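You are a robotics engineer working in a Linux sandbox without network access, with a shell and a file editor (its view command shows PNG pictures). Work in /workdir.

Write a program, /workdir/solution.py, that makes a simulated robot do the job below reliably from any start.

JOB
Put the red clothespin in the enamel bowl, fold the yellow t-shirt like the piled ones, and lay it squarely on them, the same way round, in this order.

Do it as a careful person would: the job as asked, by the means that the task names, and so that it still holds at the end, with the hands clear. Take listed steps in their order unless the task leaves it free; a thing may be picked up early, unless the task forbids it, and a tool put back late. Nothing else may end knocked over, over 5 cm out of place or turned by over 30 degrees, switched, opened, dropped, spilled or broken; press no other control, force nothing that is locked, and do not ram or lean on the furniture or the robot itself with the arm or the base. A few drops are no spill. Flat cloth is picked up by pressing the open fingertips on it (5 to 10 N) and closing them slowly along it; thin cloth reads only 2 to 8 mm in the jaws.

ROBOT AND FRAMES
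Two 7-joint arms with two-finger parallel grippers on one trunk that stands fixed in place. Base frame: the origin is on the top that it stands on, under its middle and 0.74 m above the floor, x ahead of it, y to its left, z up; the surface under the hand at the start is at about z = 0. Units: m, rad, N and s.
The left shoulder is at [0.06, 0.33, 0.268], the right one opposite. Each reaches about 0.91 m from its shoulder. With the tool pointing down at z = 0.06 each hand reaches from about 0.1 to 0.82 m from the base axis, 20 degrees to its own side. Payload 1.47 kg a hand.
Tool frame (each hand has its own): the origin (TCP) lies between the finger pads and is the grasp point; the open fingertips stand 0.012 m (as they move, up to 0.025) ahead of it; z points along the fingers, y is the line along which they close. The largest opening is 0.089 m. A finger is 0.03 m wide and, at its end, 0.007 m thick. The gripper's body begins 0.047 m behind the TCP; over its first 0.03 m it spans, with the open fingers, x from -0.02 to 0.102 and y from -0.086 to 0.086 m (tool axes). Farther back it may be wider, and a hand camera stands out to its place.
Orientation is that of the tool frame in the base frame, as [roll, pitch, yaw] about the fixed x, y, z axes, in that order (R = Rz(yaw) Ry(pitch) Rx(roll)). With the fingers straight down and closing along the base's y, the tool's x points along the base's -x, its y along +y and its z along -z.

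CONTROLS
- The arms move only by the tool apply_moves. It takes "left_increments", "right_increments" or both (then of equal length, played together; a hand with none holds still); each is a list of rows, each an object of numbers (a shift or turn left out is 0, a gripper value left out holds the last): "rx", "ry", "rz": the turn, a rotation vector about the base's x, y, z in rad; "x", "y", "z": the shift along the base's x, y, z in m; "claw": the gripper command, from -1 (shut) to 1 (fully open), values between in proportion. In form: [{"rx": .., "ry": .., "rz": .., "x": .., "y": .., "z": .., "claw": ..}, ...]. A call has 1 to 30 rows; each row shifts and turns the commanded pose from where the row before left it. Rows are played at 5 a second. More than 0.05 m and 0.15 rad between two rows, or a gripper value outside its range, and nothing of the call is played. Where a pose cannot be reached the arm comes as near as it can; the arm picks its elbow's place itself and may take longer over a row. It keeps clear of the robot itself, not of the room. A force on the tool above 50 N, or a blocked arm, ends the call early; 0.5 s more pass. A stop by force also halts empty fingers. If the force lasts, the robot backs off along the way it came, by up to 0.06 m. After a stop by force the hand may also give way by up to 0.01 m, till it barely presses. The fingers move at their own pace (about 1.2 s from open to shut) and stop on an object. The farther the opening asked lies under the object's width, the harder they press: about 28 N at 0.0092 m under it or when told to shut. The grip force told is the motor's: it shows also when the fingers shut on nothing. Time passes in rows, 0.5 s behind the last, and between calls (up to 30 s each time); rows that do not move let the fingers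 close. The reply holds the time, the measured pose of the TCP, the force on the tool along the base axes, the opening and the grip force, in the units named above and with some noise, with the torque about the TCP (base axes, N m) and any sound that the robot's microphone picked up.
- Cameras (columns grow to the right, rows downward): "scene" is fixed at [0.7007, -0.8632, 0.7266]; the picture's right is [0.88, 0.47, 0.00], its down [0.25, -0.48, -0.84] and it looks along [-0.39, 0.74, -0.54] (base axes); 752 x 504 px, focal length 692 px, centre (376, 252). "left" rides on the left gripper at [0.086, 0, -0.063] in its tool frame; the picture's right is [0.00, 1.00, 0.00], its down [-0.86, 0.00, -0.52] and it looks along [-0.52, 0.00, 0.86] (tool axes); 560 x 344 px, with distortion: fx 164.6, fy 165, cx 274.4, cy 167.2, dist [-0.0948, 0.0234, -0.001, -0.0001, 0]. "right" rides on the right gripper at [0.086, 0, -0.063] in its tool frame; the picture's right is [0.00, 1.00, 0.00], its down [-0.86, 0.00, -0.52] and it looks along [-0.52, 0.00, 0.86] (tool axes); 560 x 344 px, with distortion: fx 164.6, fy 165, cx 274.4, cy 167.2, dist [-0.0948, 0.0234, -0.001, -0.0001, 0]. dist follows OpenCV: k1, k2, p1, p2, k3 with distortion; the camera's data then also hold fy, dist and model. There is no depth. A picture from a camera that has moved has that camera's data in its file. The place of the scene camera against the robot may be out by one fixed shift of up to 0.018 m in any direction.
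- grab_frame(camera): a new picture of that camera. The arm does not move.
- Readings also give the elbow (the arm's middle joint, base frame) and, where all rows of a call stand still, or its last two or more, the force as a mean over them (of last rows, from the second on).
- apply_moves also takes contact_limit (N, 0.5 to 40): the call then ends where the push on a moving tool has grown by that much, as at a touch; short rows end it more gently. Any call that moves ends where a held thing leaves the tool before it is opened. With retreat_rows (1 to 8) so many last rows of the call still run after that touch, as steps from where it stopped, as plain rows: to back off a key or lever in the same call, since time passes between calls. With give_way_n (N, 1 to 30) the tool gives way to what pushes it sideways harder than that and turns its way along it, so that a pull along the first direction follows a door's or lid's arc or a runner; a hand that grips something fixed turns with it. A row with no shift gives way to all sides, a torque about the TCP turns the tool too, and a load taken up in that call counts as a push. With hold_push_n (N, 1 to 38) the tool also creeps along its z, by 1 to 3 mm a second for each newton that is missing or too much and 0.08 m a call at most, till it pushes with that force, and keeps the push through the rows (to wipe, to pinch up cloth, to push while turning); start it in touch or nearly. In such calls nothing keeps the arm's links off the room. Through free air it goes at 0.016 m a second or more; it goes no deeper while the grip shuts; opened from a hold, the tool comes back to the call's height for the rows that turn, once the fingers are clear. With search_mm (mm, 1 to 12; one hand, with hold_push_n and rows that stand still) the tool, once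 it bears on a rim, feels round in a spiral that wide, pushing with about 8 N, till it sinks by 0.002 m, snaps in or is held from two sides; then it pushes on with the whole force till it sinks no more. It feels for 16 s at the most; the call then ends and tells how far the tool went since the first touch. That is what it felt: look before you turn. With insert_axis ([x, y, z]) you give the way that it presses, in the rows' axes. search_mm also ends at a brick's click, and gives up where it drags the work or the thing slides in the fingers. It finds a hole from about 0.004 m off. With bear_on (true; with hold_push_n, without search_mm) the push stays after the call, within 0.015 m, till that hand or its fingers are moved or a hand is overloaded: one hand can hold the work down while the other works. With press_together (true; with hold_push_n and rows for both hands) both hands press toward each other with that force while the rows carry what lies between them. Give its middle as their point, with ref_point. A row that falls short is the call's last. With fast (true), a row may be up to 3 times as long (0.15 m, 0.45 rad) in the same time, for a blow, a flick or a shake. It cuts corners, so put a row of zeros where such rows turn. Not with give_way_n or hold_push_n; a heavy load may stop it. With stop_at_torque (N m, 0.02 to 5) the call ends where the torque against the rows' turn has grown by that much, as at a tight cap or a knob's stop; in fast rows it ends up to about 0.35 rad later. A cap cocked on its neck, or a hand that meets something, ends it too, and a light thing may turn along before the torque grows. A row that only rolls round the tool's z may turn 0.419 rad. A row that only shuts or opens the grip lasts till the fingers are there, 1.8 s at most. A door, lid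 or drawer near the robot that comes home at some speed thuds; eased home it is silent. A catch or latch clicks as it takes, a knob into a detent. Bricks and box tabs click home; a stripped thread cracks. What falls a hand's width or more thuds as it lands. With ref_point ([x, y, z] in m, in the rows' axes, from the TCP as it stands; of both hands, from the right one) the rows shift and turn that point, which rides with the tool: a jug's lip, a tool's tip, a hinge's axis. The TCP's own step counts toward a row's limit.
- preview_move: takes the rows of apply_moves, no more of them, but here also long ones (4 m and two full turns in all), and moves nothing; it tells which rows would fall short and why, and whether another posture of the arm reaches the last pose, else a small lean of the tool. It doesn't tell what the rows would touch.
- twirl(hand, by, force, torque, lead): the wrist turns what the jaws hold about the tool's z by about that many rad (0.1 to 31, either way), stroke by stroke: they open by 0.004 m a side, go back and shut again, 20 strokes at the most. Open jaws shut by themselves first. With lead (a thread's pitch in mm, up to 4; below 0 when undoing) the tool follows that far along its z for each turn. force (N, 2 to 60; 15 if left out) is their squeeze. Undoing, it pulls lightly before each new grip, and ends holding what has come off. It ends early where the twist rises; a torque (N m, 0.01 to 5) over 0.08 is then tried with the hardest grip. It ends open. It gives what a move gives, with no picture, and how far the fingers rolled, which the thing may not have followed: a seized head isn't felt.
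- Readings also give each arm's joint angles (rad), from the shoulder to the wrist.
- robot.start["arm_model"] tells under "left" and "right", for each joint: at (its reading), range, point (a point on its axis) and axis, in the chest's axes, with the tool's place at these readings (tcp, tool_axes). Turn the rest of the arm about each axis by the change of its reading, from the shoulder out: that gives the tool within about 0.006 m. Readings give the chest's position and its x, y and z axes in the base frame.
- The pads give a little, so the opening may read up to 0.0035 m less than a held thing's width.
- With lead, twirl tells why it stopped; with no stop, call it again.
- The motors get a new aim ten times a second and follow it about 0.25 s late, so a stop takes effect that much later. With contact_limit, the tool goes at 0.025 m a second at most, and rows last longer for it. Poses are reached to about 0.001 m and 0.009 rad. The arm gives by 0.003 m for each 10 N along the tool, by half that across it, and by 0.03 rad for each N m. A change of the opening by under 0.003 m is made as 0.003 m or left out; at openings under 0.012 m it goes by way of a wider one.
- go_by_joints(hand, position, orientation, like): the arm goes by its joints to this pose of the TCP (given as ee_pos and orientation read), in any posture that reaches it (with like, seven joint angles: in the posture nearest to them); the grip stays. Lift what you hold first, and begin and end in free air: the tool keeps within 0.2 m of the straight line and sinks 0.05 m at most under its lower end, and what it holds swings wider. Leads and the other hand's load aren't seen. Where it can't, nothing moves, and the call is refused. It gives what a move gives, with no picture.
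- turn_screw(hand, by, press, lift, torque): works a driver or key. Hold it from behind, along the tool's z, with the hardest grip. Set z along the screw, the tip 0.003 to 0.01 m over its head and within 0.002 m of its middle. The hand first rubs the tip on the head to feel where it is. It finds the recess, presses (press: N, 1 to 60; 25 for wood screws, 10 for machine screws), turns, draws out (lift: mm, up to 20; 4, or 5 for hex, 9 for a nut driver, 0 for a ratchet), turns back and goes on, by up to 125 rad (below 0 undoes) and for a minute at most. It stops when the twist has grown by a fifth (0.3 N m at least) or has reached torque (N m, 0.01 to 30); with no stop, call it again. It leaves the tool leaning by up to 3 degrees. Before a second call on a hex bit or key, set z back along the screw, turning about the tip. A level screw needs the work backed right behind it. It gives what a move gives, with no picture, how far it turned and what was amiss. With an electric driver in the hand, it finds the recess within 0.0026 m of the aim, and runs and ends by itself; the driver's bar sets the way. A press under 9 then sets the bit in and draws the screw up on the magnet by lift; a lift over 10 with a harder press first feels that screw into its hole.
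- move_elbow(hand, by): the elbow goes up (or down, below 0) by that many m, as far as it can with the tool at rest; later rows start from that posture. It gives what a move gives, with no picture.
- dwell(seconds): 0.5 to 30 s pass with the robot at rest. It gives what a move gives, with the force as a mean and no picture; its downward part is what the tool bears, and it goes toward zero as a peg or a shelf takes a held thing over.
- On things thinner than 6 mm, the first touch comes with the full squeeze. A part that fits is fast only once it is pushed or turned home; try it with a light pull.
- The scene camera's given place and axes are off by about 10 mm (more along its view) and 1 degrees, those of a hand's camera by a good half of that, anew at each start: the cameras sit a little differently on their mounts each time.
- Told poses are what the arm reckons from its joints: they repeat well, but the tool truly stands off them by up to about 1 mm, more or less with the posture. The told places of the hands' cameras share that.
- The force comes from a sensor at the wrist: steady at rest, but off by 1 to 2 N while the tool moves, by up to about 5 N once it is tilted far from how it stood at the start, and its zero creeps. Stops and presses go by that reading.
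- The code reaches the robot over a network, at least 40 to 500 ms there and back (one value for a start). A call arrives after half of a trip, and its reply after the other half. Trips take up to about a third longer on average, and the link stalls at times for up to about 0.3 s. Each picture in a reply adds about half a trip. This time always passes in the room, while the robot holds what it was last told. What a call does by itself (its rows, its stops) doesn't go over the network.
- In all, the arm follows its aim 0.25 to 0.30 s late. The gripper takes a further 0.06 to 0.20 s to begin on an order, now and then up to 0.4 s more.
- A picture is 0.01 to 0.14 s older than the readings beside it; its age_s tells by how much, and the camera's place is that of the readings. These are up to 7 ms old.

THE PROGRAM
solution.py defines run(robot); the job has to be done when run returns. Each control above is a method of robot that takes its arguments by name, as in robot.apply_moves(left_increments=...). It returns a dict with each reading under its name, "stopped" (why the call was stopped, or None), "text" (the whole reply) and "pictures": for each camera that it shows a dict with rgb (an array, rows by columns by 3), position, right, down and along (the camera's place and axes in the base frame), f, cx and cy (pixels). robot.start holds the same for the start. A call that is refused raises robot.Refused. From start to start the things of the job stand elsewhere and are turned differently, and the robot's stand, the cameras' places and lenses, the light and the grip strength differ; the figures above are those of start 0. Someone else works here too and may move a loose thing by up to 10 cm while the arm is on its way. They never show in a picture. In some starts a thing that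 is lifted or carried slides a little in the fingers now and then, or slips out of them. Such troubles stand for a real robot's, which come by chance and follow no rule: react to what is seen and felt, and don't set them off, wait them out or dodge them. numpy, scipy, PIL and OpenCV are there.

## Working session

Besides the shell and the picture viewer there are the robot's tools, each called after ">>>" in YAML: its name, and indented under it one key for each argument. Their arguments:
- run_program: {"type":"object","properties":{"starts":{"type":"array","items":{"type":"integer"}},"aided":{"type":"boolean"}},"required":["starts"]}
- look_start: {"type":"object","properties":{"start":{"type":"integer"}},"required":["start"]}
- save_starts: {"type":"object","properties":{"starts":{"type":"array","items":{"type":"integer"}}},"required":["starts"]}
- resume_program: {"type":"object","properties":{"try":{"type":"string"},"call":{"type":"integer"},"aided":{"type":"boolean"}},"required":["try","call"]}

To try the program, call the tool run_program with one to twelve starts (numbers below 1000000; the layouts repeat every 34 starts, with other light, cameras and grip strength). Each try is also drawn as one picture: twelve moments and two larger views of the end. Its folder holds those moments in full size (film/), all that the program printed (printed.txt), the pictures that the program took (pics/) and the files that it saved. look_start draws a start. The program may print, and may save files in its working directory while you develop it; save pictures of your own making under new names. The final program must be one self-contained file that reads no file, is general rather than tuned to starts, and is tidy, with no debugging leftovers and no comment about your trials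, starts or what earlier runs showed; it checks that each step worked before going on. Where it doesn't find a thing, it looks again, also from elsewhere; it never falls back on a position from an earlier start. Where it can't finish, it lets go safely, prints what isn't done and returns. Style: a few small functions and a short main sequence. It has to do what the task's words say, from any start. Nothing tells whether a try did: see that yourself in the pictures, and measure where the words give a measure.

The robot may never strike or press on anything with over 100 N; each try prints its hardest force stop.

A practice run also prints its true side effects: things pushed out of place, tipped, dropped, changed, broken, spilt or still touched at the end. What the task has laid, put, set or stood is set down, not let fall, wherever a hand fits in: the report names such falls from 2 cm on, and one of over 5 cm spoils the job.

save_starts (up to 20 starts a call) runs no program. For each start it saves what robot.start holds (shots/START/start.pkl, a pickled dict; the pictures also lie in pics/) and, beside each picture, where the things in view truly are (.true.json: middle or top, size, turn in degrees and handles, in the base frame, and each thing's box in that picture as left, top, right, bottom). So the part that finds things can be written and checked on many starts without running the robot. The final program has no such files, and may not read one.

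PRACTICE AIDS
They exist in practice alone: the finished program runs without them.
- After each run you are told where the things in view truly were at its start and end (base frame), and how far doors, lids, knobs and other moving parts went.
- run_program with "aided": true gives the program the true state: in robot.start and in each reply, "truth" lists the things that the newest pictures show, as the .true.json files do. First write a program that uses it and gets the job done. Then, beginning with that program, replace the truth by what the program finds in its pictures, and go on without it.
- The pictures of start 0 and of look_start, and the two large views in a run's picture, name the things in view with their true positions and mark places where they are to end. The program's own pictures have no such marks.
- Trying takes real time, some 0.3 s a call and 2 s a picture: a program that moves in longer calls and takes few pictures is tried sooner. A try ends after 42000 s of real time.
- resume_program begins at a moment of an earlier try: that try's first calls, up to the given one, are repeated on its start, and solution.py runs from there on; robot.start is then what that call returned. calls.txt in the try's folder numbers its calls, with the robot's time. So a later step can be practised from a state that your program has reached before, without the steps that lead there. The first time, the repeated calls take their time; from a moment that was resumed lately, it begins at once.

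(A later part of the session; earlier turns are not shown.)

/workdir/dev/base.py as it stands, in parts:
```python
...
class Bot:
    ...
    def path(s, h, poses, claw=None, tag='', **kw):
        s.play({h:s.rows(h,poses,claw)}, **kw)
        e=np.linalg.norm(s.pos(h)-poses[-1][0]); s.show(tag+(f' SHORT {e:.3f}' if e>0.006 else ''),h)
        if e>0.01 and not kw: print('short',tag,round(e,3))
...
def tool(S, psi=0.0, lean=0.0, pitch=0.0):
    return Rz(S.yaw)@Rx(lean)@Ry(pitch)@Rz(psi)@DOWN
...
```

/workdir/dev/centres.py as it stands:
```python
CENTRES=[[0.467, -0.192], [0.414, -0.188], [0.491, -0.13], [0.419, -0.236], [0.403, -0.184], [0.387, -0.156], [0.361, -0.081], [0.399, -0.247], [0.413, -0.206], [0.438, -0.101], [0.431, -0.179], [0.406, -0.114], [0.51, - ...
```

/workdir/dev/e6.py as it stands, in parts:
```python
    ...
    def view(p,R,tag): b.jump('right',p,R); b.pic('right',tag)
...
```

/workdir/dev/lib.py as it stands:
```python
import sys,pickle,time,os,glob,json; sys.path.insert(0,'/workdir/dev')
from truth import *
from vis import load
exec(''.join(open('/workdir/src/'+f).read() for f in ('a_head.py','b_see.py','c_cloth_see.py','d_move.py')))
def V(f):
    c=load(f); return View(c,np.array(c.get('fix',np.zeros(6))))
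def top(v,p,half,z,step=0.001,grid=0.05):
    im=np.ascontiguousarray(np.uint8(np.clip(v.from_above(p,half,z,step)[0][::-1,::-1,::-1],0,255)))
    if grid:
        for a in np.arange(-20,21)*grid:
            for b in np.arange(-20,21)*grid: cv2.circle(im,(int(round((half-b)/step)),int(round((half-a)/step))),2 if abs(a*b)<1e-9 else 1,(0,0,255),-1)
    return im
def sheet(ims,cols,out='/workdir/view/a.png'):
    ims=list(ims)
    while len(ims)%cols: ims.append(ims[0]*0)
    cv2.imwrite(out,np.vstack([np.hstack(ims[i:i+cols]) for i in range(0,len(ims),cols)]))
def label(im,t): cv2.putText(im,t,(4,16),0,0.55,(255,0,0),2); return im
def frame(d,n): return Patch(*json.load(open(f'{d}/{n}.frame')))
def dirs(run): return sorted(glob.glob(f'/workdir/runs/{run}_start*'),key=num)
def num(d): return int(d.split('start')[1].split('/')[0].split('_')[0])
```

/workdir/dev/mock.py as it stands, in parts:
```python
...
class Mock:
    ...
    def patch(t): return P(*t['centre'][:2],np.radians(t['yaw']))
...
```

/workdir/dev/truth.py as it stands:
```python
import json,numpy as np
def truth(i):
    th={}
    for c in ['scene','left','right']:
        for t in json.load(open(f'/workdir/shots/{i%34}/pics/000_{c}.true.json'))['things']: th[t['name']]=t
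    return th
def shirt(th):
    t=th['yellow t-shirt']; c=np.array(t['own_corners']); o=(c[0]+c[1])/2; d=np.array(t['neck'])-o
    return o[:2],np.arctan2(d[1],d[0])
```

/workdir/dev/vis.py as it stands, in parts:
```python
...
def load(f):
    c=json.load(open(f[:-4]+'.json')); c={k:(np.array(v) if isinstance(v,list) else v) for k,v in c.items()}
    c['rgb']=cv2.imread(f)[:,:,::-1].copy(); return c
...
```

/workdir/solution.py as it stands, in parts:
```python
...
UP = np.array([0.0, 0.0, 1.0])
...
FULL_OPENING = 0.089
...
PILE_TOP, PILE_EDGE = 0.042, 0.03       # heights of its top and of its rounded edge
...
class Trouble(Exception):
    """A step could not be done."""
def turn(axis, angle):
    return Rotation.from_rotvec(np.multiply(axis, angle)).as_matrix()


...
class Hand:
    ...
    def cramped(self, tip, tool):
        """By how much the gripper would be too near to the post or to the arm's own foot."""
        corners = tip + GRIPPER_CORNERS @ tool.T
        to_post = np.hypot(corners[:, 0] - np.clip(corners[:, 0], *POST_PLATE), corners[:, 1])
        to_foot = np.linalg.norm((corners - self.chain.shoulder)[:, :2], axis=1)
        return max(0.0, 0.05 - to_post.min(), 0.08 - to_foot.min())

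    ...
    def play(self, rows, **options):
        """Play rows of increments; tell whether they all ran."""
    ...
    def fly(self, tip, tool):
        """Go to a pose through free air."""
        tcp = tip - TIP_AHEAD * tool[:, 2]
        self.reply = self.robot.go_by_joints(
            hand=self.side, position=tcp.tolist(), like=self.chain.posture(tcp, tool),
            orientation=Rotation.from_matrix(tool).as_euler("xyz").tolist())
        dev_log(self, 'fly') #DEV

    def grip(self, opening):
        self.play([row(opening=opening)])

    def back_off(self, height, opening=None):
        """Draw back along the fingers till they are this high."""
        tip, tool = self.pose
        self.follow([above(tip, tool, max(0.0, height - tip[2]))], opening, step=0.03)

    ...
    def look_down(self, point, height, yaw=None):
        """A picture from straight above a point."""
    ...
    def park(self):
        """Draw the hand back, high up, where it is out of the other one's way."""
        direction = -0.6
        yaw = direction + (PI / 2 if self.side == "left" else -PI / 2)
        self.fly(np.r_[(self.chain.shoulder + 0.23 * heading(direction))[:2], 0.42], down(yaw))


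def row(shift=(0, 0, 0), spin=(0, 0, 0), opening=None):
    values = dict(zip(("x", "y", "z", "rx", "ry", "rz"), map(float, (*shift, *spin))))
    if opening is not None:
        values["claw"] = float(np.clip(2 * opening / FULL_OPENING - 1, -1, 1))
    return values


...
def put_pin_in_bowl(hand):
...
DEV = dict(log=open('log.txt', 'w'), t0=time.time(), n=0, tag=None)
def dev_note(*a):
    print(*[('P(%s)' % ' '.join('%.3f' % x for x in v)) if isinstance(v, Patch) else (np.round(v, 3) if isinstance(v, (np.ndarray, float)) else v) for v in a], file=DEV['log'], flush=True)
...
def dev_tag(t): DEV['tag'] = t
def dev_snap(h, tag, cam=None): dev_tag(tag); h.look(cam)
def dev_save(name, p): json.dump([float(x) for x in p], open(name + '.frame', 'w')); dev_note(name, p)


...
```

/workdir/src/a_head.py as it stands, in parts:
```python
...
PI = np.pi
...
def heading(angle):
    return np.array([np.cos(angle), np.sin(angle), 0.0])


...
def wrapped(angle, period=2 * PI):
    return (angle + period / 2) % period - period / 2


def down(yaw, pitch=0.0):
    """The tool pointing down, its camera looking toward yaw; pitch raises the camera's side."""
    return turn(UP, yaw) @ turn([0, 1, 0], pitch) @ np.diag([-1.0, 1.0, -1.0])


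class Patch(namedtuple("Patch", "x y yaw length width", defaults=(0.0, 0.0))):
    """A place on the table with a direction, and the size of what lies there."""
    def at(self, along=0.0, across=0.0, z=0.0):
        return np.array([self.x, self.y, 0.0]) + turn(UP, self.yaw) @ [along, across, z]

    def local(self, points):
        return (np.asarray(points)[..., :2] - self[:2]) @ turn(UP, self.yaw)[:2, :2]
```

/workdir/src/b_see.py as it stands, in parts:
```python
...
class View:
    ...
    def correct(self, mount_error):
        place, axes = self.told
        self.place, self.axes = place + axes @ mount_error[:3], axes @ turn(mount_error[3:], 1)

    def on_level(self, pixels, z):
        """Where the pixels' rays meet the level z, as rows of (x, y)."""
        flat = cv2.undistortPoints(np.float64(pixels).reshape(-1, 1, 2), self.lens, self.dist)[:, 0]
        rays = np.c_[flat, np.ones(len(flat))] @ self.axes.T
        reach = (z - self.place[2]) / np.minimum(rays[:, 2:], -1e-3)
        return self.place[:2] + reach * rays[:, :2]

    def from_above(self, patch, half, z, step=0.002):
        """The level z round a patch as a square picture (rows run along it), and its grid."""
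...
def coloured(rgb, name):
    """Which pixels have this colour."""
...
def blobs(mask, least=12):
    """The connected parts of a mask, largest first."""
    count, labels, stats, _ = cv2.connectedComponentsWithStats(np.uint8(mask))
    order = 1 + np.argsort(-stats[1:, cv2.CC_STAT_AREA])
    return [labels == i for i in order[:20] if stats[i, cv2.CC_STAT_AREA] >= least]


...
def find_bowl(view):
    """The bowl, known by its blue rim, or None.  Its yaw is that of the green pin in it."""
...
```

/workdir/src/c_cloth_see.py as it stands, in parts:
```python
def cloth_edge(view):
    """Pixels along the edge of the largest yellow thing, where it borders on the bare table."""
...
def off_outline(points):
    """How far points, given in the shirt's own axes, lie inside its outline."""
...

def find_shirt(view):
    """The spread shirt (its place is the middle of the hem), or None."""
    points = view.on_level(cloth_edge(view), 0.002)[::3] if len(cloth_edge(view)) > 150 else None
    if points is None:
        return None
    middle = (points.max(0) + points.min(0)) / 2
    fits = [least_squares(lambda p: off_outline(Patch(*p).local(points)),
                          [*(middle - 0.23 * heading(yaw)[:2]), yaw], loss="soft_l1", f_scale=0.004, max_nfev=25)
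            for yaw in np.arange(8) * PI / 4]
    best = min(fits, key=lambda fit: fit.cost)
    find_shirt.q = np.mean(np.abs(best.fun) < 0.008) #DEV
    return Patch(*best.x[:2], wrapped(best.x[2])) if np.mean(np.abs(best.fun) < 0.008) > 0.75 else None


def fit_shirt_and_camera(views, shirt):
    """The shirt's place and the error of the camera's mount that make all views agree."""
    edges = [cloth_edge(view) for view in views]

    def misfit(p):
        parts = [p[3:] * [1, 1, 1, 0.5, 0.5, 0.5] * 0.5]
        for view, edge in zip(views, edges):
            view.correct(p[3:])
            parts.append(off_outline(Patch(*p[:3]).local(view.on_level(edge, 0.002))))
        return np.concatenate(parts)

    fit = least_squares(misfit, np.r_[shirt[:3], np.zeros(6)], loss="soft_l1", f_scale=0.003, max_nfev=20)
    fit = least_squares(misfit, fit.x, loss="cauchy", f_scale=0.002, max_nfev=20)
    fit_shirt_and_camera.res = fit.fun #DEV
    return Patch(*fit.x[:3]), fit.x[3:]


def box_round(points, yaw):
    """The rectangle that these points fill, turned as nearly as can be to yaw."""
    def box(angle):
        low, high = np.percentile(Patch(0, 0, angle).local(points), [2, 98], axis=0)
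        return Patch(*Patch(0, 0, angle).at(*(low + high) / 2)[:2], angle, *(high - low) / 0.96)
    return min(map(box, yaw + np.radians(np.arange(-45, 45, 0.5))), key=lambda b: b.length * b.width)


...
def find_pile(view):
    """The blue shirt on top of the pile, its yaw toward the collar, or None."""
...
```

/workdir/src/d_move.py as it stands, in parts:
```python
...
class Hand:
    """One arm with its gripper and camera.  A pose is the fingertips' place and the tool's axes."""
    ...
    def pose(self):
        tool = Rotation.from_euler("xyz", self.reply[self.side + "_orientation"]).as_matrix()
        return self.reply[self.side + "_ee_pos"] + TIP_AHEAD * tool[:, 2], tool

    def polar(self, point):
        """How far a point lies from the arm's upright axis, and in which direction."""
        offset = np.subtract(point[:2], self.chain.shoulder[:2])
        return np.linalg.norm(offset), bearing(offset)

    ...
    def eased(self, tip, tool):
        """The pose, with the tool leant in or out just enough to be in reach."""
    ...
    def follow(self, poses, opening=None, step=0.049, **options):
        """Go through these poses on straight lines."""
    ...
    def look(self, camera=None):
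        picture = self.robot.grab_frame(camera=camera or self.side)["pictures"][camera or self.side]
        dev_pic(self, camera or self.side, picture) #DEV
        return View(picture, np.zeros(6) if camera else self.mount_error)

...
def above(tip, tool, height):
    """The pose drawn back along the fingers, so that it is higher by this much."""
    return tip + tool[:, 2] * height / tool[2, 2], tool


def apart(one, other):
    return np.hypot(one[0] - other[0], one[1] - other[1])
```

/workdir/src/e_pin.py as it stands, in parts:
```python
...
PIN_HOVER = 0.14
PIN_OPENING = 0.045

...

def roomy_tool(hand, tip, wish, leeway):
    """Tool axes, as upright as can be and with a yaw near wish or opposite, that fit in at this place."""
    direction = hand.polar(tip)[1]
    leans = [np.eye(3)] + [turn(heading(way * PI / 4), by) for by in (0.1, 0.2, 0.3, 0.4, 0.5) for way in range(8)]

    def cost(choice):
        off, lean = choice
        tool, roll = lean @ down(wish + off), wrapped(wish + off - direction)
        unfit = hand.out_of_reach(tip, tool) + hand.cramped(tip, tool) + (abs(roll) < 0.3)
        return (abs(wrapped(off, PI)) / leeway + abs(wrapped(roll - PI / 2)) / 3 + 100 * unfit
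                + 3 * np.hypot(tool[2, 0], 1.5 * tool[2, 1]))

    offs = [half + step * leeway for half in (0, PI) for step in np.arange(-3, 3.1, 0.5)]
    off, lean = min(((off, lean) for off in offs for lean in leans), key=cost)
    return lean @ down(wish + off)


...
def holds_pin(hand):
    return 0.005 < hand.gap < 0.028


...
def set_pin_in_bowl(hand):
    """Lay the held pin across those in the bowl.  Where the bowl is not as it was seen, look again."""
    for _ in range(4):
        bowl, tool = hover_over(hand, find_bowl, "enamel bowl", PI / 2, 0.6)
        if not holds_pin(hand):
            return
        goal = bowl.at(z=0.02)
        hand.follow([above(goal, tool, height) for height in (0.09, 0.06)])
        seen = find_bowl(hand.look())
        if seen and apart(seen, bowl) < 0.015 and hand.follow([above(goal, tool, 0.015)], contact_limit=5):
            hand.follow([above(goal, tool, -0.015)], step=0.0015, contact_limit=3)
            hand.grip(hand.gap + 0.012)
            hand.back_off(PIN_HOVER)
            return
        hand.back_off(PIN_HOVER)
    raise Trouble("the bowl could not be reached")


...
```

View /workdir/view/a.png

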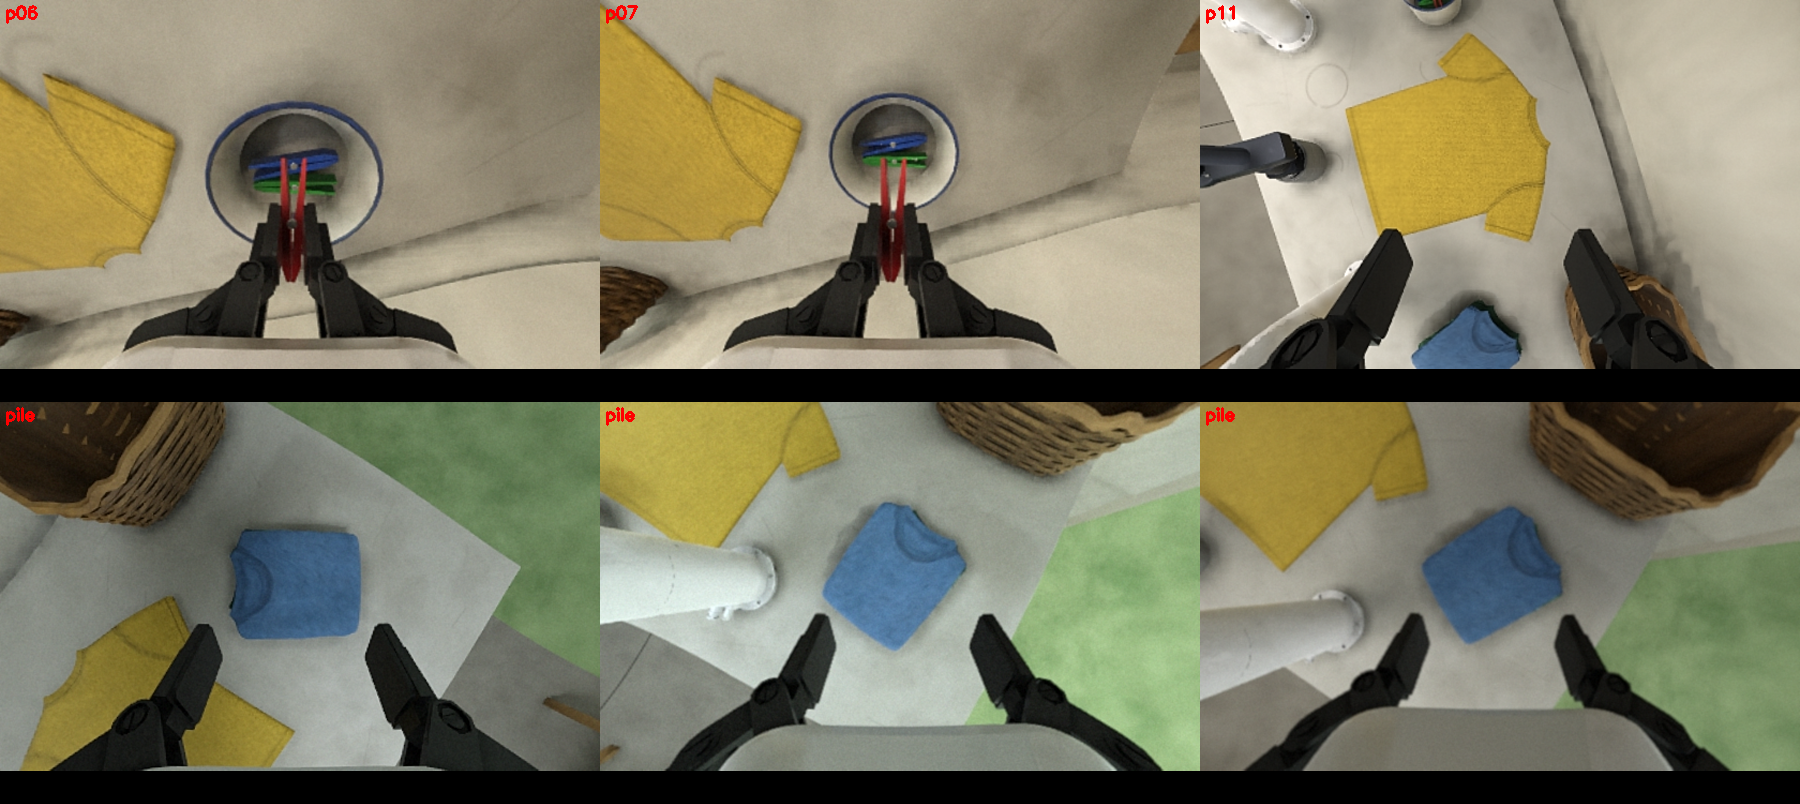

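```bash
cd /workdir; python3 - <<'E'
s=open('src/c_cloth_see.py').read()
a=s.index('def find_shirt('); b=s.index('def fit_shirt_and_camera')
s=s[:a]+'''def find_shirt(view):
    """The spread shirt (its place is the middle of the hem), or None."""
    edge = cloth_edge(view)[::3]
    if len(edge) < 50:
        return None
    points = view.on_level(edge, 0.002)
    middle = np.median(points, axis=0)

    def misfit(p):
        return off_outline(Patch(*p).local(points))

    guesses = [np.r_[middle - 0.24 * heading(yaw)[:2], yaw] for yaw in np.arange(16) * PI / 8]
    best = min((least_squares(misfit, guess, loss="soft_l1", f_scale=0.01, max_nfev=40, diff_step=1e-3)
                for guess in guesses), key=lambda fit: fit.cost)
    return Patch(*best.x[:2], wrapped(best.x[2])) if np.mean(np.abs(best.fun) < 0.008) > 0.75 else None


'''+s[b:]
s=s.replace(', diff_step=1e-3','')
open('src/c_cloth_see.py','w').write(s)
s=open('src/e_pin.py').read()
s=s.replace('''def roomy_tool(hand, tip, wish, leeway):
    """Tool axes, as upright as can be and with a yaw near wish or opposite, that fit in at this place."""
    direction = hand.polar(tip)[1]
''','''def roomy_tool(hand, tip, wish, leeway):
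    """Tool axes that fit in at this place, with a yaw near wish or opposite, and upright or keeping a load level."""
    direction = hand.polar(tip)[1]
    slant = hand.pose[1][2, :2] if holds_pin(hand) else np.zeros(2)
''').replace("3 * np.hypot(tool[2, 0], 1.5 * tool[2, 1]))","np.hypot(*(tool[2, :2] - slant) * [3, 4.5]))")
s=s.replace('''        hand.follow([above(goal, tool, height) for height in (0.09, 0.06)])
        seen = find_bowl(hand.look())
        if seen and apart(seen, bowl) < 0.015 and hand.follow([above(goal, tool, 0.015)], contact_limit=5):
''','''        hand.follow([above(goal, tool, height) for height in (0.09, 0.06)])
        seen = find_bowl(hand.look())
        if seen and apart(seen, bowl) < 0.015 and hand.follow([above(goal, tool, 0.028)], contact_limit=5):
''')
open('src/e_pin.py','w').write(s)
E
python3 - <<'E'
exec(open('/workdir/dev/lib.py').read())
import json
P={}
for d in dirs('011'):
    i=num(d); o,y=shirt(truth(i))
    def err(s): return np.round(np.r_[1000*Patch(*o,y).local(s[:2]),np.degrees(s.yaw-y)],1)
    c=V(sorted(glob.glob(d+'/p[0-9]*.png'))[-1]); t=time.time(); s=find_shirt(c); print(i,s and err(s),round(time.time()-t,1))
    if not os.path.exists(d+'/v2.png'): continue
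    st=V(d+'/pics/000_right.png'); v=[V(f'{d}/v{k}.png') for k in range(3)]
    for n,vs in dict(a=v,b=[st,c,v[0],v[2]],c=[c,v[0],v[2]],d=[st,c,v[2]]).items():
        S,fix=fit_shirt_and_camera(vs,s); pv=V(d+'/pile.png'); pv.correct(fix); p=find_pile(pv); print('   ',n,err(S),np.round(fix*1000),np.round([p.x,p.y,np.degrees(p.yaw)%360,p.length,p.width],3))
E
```

```text
2 [5.3 2.6 0.2] 0.4
    a [1.5 0.8 0.2] [-4.  6. -5.  3.  8.  1.] [ 0.756 -0.482 45.5    0.211  0.178]
    b [ 1.2 -0.2  0.3] [-3.  5. -6. -2.  6. -2.] [ 0.756 -0.483 45.     0.211  0.177]
    c [1.6 0.  0.2] [-2.  5. -5. -0.  5.  1.] [ 0.756 -0.483 45.5    0.211  0.178]
    d [ 1.1 -0.2  0.4] [-4.  5. -6. -3.  8. -4.] [ 0.756 -0.482 46.     0.211  0.178]
6 None 0.3
11 [0.9 1.4 0.3] 0.3
    a [ 0.2 -0.1  0.3] [ 2. -0.  7.  1. -3.  0.] [ 0.635 -0.46  77.5    0.21   0.178]
    b [0.1 0.2 0.2] [ 3.  1.  7.  3. -4.  1.] [ 0.635 -0.46  77.     0.21   0.178]
    c [0.6 0.2 0.2] [ 5. -1.  7. -1. -8.  2.] [ 0.636 -0.461 77.     0.21   0.178]
    d [-0.8 -2.7  0.8] [ 2.  1.  7.  1. -1. -8.] [ 0.634 -0.461 77.5    0.211  0.178]
16 [-1.4 10.3  0.1] 0.3
    a [-0.2  0.4 -0.1] [-1.  7. -1. -5.  6. -0.] [ 0.298 -0.49  33.5    0.211  0.179]
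    b [-0.7  0.8 -0.2] [-1.  5. -1. -9.  6.  2.] [ 0.298 -0.49  33.5    0.211  0.179]
    c [-0.6  0.9 -0.2] [ 0.  7. -1. -6.  4.  3.] [ 0.298 -0.49  33.     0.211  0.179]
    d [-0.9  1.7 -0.3] [-2.  5. -1. -9.  7.  5.] [ 0.298 -0.49  33.     0.211  0.179]
20 [-8.  -3.2  0.2] 0.4
    a [ 0.8 -0.4  0.2] [ 4. -7. 13. 11.  1. -0.] [ 0.69  -0.554 58.     0.211  0.178]
    b [ 0.6  1.7 -0.3] [ 4. -6. 13. 11.  0.  8.] [ 0.69  -0.553 57.     0.211  0.179]
    c [ 0.9  1.5 -0.2] [ 4. -8. 13.  9. -1.  8.] [ 0.69  -0.554 57.5    0.211  0.179]
    d [ 0.6  2.  -0.3] [ 4. -7. 13. 11. -0.  8.] [ 0.69  -0.553 58.     0.211  0.179]
24 [6.9 5.6 0.1] 0.4
    a [0.3 0.5 0.1] [-4.  4. -2. -5. -4. -1.] [ 1.95e-01 -5.84e-01  3.50e+02  2.11e-01  1.78e-01]
    b [-0.1 -0.2  0.2] [-5.  6. -1. -1. -3. -2.] [ 1.94e-01 -5.85e-01  3.50e+02  2.11e-01  1.78e-01]
    c [0.2 0.6 0. ] [-4.  4. -1. -5. -4.  0.] [ 1.95e-01 -5.85e-01  3.50e+02  2.11e-01  1.78e-01]
    d [-0.3 -0.   0.1] [-5.  6. -1. -1. -2. -2.] [ 1.940e-01 -5.850e-01  3.505e+02  2.110e-01  1.780e-01]
28 [ 0.1  3.1 -0.4] 0.4
    a [ 0.6  2.6 -0.5] [  2.   3. -10.   2.   2.   0.] [ 3.150e-01 -5.480e-01  3.335e+02  2.120e-01  1.780e-01]
    b [0.3 0.7 0. ] [  3.   4. -10.   3.  -0.  -8.] [ 3.140e-01 -5.480e-01  3.345e+02  2.120e-01  1.780e-01]
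    c [0.5 0.7 0.1] [  4.   3. -10.   2.  -2.  -8.] [ 3.150e-01 -5.480e-01  3.345e+02  2.120e-01  1.780e-01]
    d [-0.2  4.8 -0.6] [  2.   5. -10.   5.  -0.   4.] [ 3.13e-01 -5.47e-01  3.34e+02  2.12e-01  1.78e-01]
31 [ 3.7 -5.6  0.7] 0.4
```

```bash
cd /workdir; python3 - <<'E'
exec(open('/workdir/dev/lib.py').read())
d='runs/011_start6'; v=V(sorted(glob.glob(d+'/p[0-9]*.png'))[-1]); e=cloth_edge(v); print(len(e)); o,y=shirt(truth(6)); S=Patch(*o,y)
r=off_outline(S.local(v.on_level(e,0.002))); print(np.round(np.percentile(r,[5,25,50,75,95])*1000))
S2,fix=fit_shirt_and_camera([v],S); print(np.round(fix*1000),np.round(np.percentile(fit_shirt_and_camera.res,[5,25,50,75,95])*1000,1))
E
```

```text
354
[-21. -18.  -5.   2.   5.]
[ 0.  0. 15.  0.  4. -0.] [-1.  -0.4  0.   0.5  1.1]
```

```bash
cd /workdir; python3 - <<'E'
s=open('src/c_cloth_see.py').read()
s=s.replace('''        return off_outline(Patch(*p).local(points))

    guesses = [np.r_[middle - 0.24 * heading(yaw)[:2], yaw] for''','''        return off_outline(Patch(*p[:3]).local(points) * (1 + 0.08 * np.tanh(p[3])))

    guesses = [np.r_[middle - 0.24 * heading(yaw)[:2], yaw, 0] for''')
s=s.replace('''def box_round(''','''def cloth_points(view, near, z):
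    """The places that the yellow shirt, with its print, covers round a patch."""
    rgb, points = view.from_above(near, 0.4, z)
    parts = blobs(coloured(rgb, "yellow"), 1000)
    if not parts:
        return None
    outlines = cv2.findContours(np.uint8(parts[0]), cv2.RETR_EXTERNAL, cv2.CHAIN_APPROX_NONE)[0]
    return points[cv2.fillPoly(np.uint8(parts[0]), outlines, 1) > 0]


def box_round(''')
open('src/c_cloth_see.py','w').write(s)
s=open('src/e_pin.py').read().replace('PIN_OPENING = 0.045','PIN_OPENING = 0.06'); open('src/e_pin.py','w').write(s)
E
python3 - <<'E'
exec(open('/workdir/dev/lib.py').read())
d='runs/011_start6'; print(find_shirt(V(sorted(glob.glob(d+'/p[0-9]*.png'))[-1])),shirt(truth(6)))
ims=[]
for i in (14,18):
    d=f'runs/008_start{i}'; o,y=json.load(open(d+'/pile.json')); T=Patch(o[0],o[1],y); v=V(d+'/end.png')
    ims.append(top(v,T,0.2,0.04)); o,y=json.load(open(d+'/frame.json')); S=Patch(o[0],o[1],y)
    ims.append(top(V(d+'/pack.png'),Patch(*S.at(0.3)[:2],y),0.2,0.012))
    print(box_round(cloth_points(V(d+'/pack.png'),Patch(*S.at(0.3)[:2],y),0.012),y))
sheet(ims,4)
class R: start=pickle.load(open('shots/0/start.pkl','rb'))
h=Hand(R,'right')
for z in (0.055,0.12,0.2,0.25,0.3,0.36):
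    print(z,[round(np.arccos(-h.eased(np.array([0.06+r,-0.33,z]),down(-1.5))[1][2,2]),2) for r in (0.6,0.65,0.7,0.74,0.78,0.82)])
E
```

```text
Patch(x=np.float64(0.1097449037193011), y=np.float64(-0.06633428294377418), yaw=np.float64(-0.029781246681704232), length=0.0, width=0.0) (array([ 0.13  , -0.0745]), np.float64(-0.028793883126585176))
Patch(x=np.float64(0.5270506039196518), y=np.float64(-0.103090536020399), yaw=np.float64(0.8301929538633643), length=np.float64(0.18750000000000036), width=np.float64(0.18541666666666695))
Patch(x=np.float64(0.5627611200385235), y=np.float64(-0.11760438309025224), yaw=np.float64(0.7282057856800638), length=np.float64(0.19954224082337663), width=np.float64(0.1980952966970828))
0.055 [np.float64(0.0), np.float64(0.0), np.float64(0.0), np.float64(0.14), np.float64(0.29), np.float64(0.47)]
0.12 [np.float64(0.0), np.float64(0.0), np.float64(0.03), np.float64(0.17), np.float64(0.32), np.float64(0.48)]
0.2 [np.float64(0.0), np.float64(0.0), np.float64(0.1), np.float64(0.24), np.float64(0.38), np.float64(0.54)]
0.25 [np.float64(0.0), np.float64(0.0), np.float64(0.16), np.float64(0.29), np.float64(0.43), np.float64(0.59)]
0.3 [np.float64(0.0), np.float64(0.08), np.float64(0.23), np.float64(0.36), np.float64(0.5), np.float64(0.65)]
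0.36 [np.float64(0.04), np.float64(0.19), np.float64(0.34), np.float64(0.46), np.float64(0.59), np.float64(0.74)]
```

View /workdir/view/a.png

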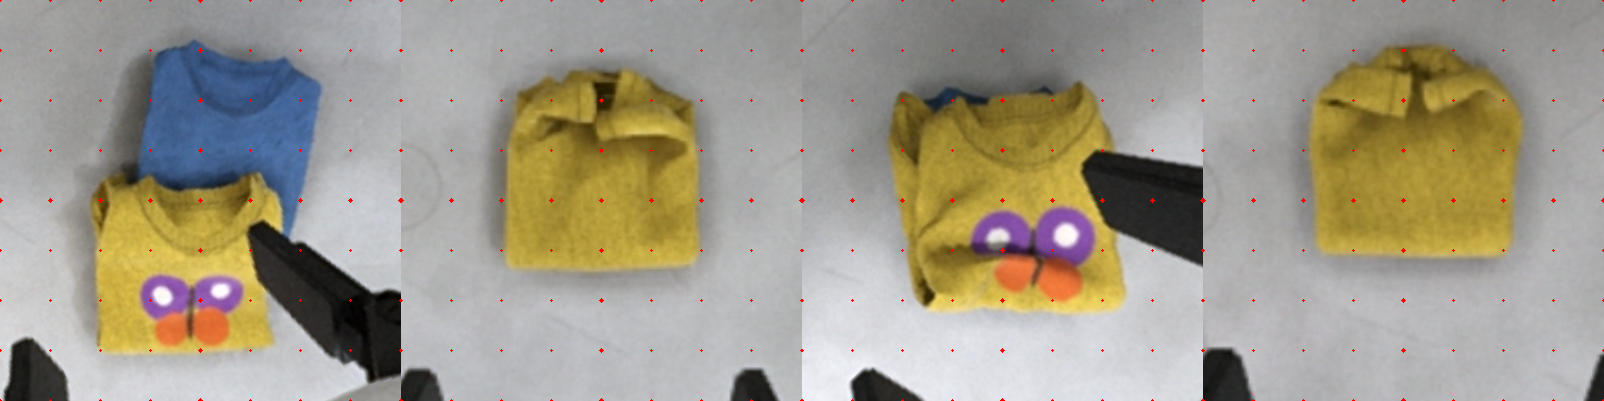

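```bash
cd /workdir; cat > src/f_cloth.py <<'E'
# ---------------------------------------------------------------------------------- the shirt

SHIRT_LENGTH = 0.447
P = dict(du=0.015, hw=0.045, hin=0.025, hstill=0, hh=0.105, hp=0.3, hend=0.40, hz=0.022, tri=0, gw=0.085, gstill=0, over=0.015, lean=0.6,
         drag_u=0.16, drag_psi=-PI / 2, drag_f=4)


def survey(hand):
    """Find the spread shirt and the pile, and learn how the hand's camera sits."""
    for place in [(0.42, -0.18), (0.55, -0.3), (0.35, 0.0), (0.3, -0.4)]:
        views = [hand.look_down(place, 0.42)]
        shirt = find_shirt(views[0])
        if shirt:
            break
    else:
        raise Trouble("the spread yellow t-shirt was not found")
    views += [hand.look_down(shirt.at(0.24), 0.38, shirt.yaw - yaw) for yaw in (PI / 2, PI)]
    shirt, hand.mount_error = fit_shirt_and_camera(views, shirt)
    pile = find_pile(views[-1])
    dev_tag('pile') #DEV
    pile = find_pile(hand.look_down(pile or shirt.at(0.15, -0.42), 0.33))
    if not pile:
        raise Trouble("the pile was not found")
    return shirt, pile


def pinch(hand, tip, tool, opening, drift=np.zeros(3)):
    """Press the open fingertips on the cloth and close them slowly; the hand drifts meanwhile."""
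    hand.fly(*above(tip, tool, 0.12))
    hand.follow([above(tip, tool, height) for height in (0.08, 0.045, 0.012, 0.0)], opening)
    count = max(4, round(opening / 0.012))
    closing = [row(drift / count + [1e-4 * (-1) ** i, 0, 0], opening=opening * (1 - (i + 1) / count)) for i in range(count)]
    hand.play([row(-0.001 * UP)] + closing + [row()], hold_push_n=7)
    return hand.gap


def let_go(hand, opening):
    """Open the fingers, draw them out of the cloth and rise."""
    tip, tool = hand.pose
    out = tip - 0.04 * tool[:, 2]
    hand.follow([(tip + 0.001 * i * UP, tool) for i in (1, 2, 3)] + [(out, tool), (out + 0.08 * UP, tool)], opening)


def fold_side(hand, shirt, side):
    """Take a sleeve and turn that side of the shirt over onto its back.  side is 1 for left, -1 for right."""
    along, across, crease = 0.30, 0.215, 0.104
    upright = down(shirt.yaw - PI)
    pinch(hand, shirt.at(along, side * across, 0.003), upright, 0.03)
    radius = across - crease
    hand.follow([(shirt.at(along + P['du'] * t, side * (crease + radius * np.cos(PI * t)),
                           0.004 + 0.014 * t + 0.55 * radius * np.sin(PI * t)),
                  turn(heading(shirt.yaw), side * 0.8 * t) @ upright) for t in np.arange(1, 11) / 10])
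    let_go(hand, 0.03)


def see_strip(hand, near):
    """The shirt with its sides folded in; its place is the middle of the hem."""
    points = cloth_points(hand.look_down(near.at(0.24), 0.38, near.yaw - PI), Patch(*near.at(0.22)[:2], near.yaw), 0.005)
    box = box_round(points, near.yaw)
    along, across = box.local(points).T
    middle = along[np.abs(across) < 0.012]
    return Patch(*box.at(middle.min())[:2], box.yaw, np.ptp(middle), box.width)


def room_for_hem(hand, strip, margin):
    tip, tool = strip.at(0.015), down(strip.yaw - PI / 2)
    return hand.polar(tip)[0] > 0.195 + margin and not hand.cramped(tip - margin * heading(strip.yaw), tool)


def slide_strip(hand, strip):
    """Press on the strip and slide it, turning it about its collar, till the hand has room at the hem."""
    def moved(swing, shift):
        return Patch(*(strip.at(SHIRT_LENGTH + shift) - SHIRT_LENGTH * heading(strip.yaw + swing))[:2], strip.yaw + swing)

    choices = [(swing, shift) for swing in np.arange(-0.5, 0.51, 0.025) for shift in (0, 0.02, 0.04, 0.06)]
    swing, shift = min((c for c in choices if room_for_hem(hand, moved(*c), 0.02)), key=lambda c: abs(c[0]) + 6 * c[1])
    dev_save('slide', moved(swing, shift)); dev_note('swing', swing, shift) #DEV
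    count = int(max(abs(swing) * 0.3, shift) / 0.012) + 2
    places = [moved(swing * i / count, shift * i / count) for i in range(count + 1)]
    tip, tool = strip.at(P['drag_u'], 0, -0.005), down(strip.yaw + P['drag_psi'])
    hand.fly(*above(tip, tool, 0.12))
    hand.follow([above(tip, tool, height) for height in (0.08, 0.045, 0.012, 0.0)], FULL_OPENING)
    rows = [row(b.at(P['drag_u']) - a.at(P['drag_u']), UP * swing / count) for a, b in zip(places, places[1:])]
    hand.play([row(-0.001 * UP)] + [row()] * 3 + rows, hold_push_n=P['drag_f'])
    hand.back_off(0.1)
    return places[-1]


def fold_hem(hand, strip):
    """Take the middle of the hem and lay it at the collar."""
    upright, ahead = down(strip.yaw - PI / 2), heading(strip.yaw)
    w, start = P['hw'], P['hin'] - P['hw'] / 2
    drift = P['hstill'] * w / 2
    pinch(hand, strip.at(start, 0, 0.003), turn(heading(strip.yaw + PI / 2), -0.05 * P['hstill']) @ upright, w, drift * ahead)
    dev_snap(hand, 'hgrip') #DEV
    start += drift
    poses = []
    for t in np.arange(1, 15) / 14:
        share = (1 - np.cos(PI * t)) / 2
        height = np.sin(PI * t) * (1 - P['tri']) + P['tri'] * (1 - abs(1 - 2 * share))
        poses.append(hand.eased(strip.at(start + (P['hend'] - start) * share, 0, 0.004 + (P['hz'] - 0.004) * t + P['hh'] * height),
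                                turn(heading(strip.yaw + PI / 2), P['hp'] * t) @ upright)
                     if t > 0.5 else (strip.at(start + (P['hend'] - start) * share, 0, 0.004 + (P['hz'] - 0.004) * t + P['hh'] * height),
                                      turn(heading(strip.yaw + PI / 2), P['hp'] * t) @ upright))
    hand.follow(poses[:8]); dev_snap(hand, 'half_l', 'left'); dev_snap(hand, 'half_s', 'scene')
    hand.follow(poses[8:]); dev_snap(hand, 'hend')
    let_go(hand, 0.04)


def see_packet(hand, near, z):
    points = cloth_points(hand.look_down(near, 0.3 + z), near, z)
    return box_round(points, near.yaw)


def lay_on_pile(hand, packet, pile):
    """Lift the packet by its fold, turn it round, and lay it over on the pile, collar first."""
    w, yaw = P['gw'], packet.yaw - PI / 2
    fold = -packet.length / 2
    inset = w - 0.008
    drift = P['gstill'] * w / 2
    start = fold + inset - w / 2
    pinch(hand, packet.at(start, 0, 0.012), turn(heading(packet.yaw + PI / 2), -np.arctan(0.008 / w)) @ down(yaw), w, drift * heading(packet.yaw))
    dev_snap(hand, 'ggrip') #DEV
    start += drift
    hanging = packet.length - inset
    top = hanging + 0.15
    hand.follow([hand.eased(packet.at(start + 0.1 * t * t, 0, 0.02 + (top - 0.02) * t), down(yaw)) for t in np.arange(1, 9) / 8])
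    dev_snap(hand, 'lift_l', 'left'); dev_snap(hand, 'lift_s', 'scene') #DEV
    collar = pile.length / 2 + P['over']
    here, there = packet.at(start + 0.1, 0, top), pile.at(collar, 0, top - 0.05)
    spin = wrapped(pile.yaw - packet.yaw) - PI
    hand.follow([hand.eased(here + (there - here) * [t, t, t ** 4], down(yaw + spin * t)) for t in np.arange(1, 27) / 26])
    dev_snap(hand, 'hang_l', 'left'); dev_snap(hand, 'hang_s', 'scene'); dev_snap(hand, 'hang') #DEV
    side = heading(pile.yaw + PI / 2)
    hand.follow([hand.eased(pile.at(collar - (hanging + P['over']) * np.sin(PI / 2 * t), 0, PILE_TOP + 0.015 + hanging * np.cos(PI / 2 * t)),
                            turn(side, -P['lean'] * t) @ down(yaw + spin)) for t in np.arange(0, 11) / 10])
    dev_snap(hand, 'laid'); dev_snap(hand, 'laid_s', 'scene') #DEV
    let_go(hand, 0.05)


E
cat > src/z_exp.py <<'E'
def dev_run(robot):
    left, right = Hand(robot, "left"), Hand(robot, "right")
    right.park()
    try:
        put_pin_in_bowl(left)
    except (Trouble, robot.Refused) as e:
        print('PIN', repr(e)[:300]); left.back_off(0.15)
    left.park()
    shirt, pile = survey(right)
    k = int(np.argmin(np.linalg.norm(np.array(CENTRES) - shirt.at(0.231)[:2], axis=1)))
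    P.update(VAR.get(k, {})); dev_note('layout', k, VAR.get(k)); dev_save('shirt', shirt); dev_save('pile', pile)
    fold_side(right, shirt, 1); fold_side(right, shirt, -1)
    dev_tag('strip'); strip = see_strip(right, shirt); dev_save('strip', strip)
    for i in range(2):
        if room_for_hem(right, strip, 0): break
        near = slide_strip(right, strip)
        dev_tag('slid'); strip = see_strip(right, near); dev_save('slid', strip)
    dev_save('strip2', strip)
    left.fly(np.array([0.27, 0.22, 0.22]), down(-1.1, -0.6)); left.grip(FULL_OPENING)
    fold_hem(right, strip)
    dev_tag('pack'); packet = see_packet(right, Patch(*strip.at(0.33)[:2], strip.yaw), 0.012); dev_save('pack', packet)
    lay_on_pile(right, packet, pile)
    dev_tag('end'); end = see_packet(right, pile, 0.052); dev_save('end', end)
    print('end', np.round(1000 * np.r_[pile.local(end[:2]), end.length, end.width]), round(np.degrees(end.yaw - pile.yaw)), round(time.time() - DEV['t0']))
    radius, az = right.polar(pile)
    yaw = az - np.interp(radius, [0.3, 0.5], [PI / 2, 0.6 * PI])
    right.fly(*right.eased(pile.at(z=0.12) - 0.1 * heading(yaw), down(yaw, -0.1))); dev_snap(right, 'low')
    right.park()
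E
cat > src/v_var.py <<'E'
A = dict(hw=0.045, hin=0.025, hstill=0)
B = dict(hw=0.032, hin=0.022, hstill=1)
VAR = {22: dict(B, hh=0.105, gw=0.085), 19: dict(B, hh=0.15, gw=0.085, gstill=1, drag_psi=-PI), 7: dict(A, hh=0.15, gw=0.06, drag_u=0.2), 24: dict(B, hh=0.2, tri=1, gw=0.06, gstill=1, drag_psi=-PI, drag_u=0.2),
       9: dict(A, gw=0.085), 31: dict(B, hh=0.105, gw=0.06, gstill=1), 0: dict(B, hh=0.15, gw=0.085), 2: dict(A, hh=0.2, tri=1, gw=0.085, gstill=1),
       13: dict(B, hh=0.105, hp=0.45, gw=0.045, gstill=1), 14: dict(B, hh=0.18, tri=0.5, gw=0.06), 18: dict(A, hh=0.15, gw=0.07, gstill=1, lean=0.9), 1: dict(B, hh=0.13, hz=0.04, gw=0.085, lean=0.3)}


E
cat > dev/mock_cloth.py <<'E'
def _cp(view,near,z):
    L=0.44 if z<0.01 else 0.22
    U,W=np.meshgrid(np.arange(-L/2,L/2,0.004),np.arange(-0.09,0.09,0.004)); return np.c_[U.ravel(),W.ravel()]@ns['turn'](ns['UP'],near.yaw)[:2,:2].T+near[:2]
ns['cloth_points']=_cp
E
cat > dev/mk.sh <<'E'
cd /workdir; cat src/{a_head,b_see,c_cloth_see,d_move,e_pin,f_cloth,y_dev,v_var}.py dev/centres.py src/z_exp.py > solution.py
E
bash dev/mk.sh; time python3 dev/mock.py 22 19 7 24 9 31 0 2 13 14 18 1 2>&1 | grep -v "pin_in_bowl" | cut -c1-170 | awk '{k=$3 $4 $5; if (k!=p || $1!="IK") print; p=k}' | head -70
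```

```text
start 22
end [ -2.  -2. 219. 180.] 1 5
  clock 129
start 19
end [ -2.  -2. 219. 180.] -1 5
  clock 129
start 7
end [ -2.  -2. 219. 180.] 1 5
  clock 129
start 24
end [ -2.  -2. 219. 180.] -1 5
  clock 142
start 9
end [ -2.  -2. 219. 180.] 1 4
  clock 117
start 31
end [ -2.  -2. 219. 180.] 1 4
  clock 128
start 0
end [ -2.  -2. 219. 180.] 1 4
  clock 117
start 2
  IK row ['dev_run', 'fold_hem', 'let_go', 'follow', 'play'] right [0.62 0.01 0.16] 0.006 [ 0.6  1.1 -0.   0.5 -0.1  1.8 -1.8]
end [ -2.  -2. 219. 180.] -1 4
  clock 120
start 13
  IK row ['dev_run', 'fold_hem', 'let_go', 'follow', 'play'] right [ 0.59 -0.03  0.16] 0.01 [ 0.6  1.1 -0.   0.6 -0.1  1.9 -1.8]
end [ -2.  -2. 219. 180.] -1 4
  clock 117
start 14
end [ -2.  -2. 219. 180.] -1 4
  clock 117
start 18
end [ -2.  -2. 219. 180.] -1 4
  clock 117
start 1
  IK row ['dev_run', 'fold_hem', 'pinch', 'follow', 'play'] right [ 0.19 -0.16  0.04] 0.004 [ 0.9 -0.5 -0.   3.2 -0.1  0.5 -0.5]
end [ -2.  -2. 219. 180.] -1 4
  clock 128
real	0m55.274s
user	0m54.568s
sys	0m0.504s
```

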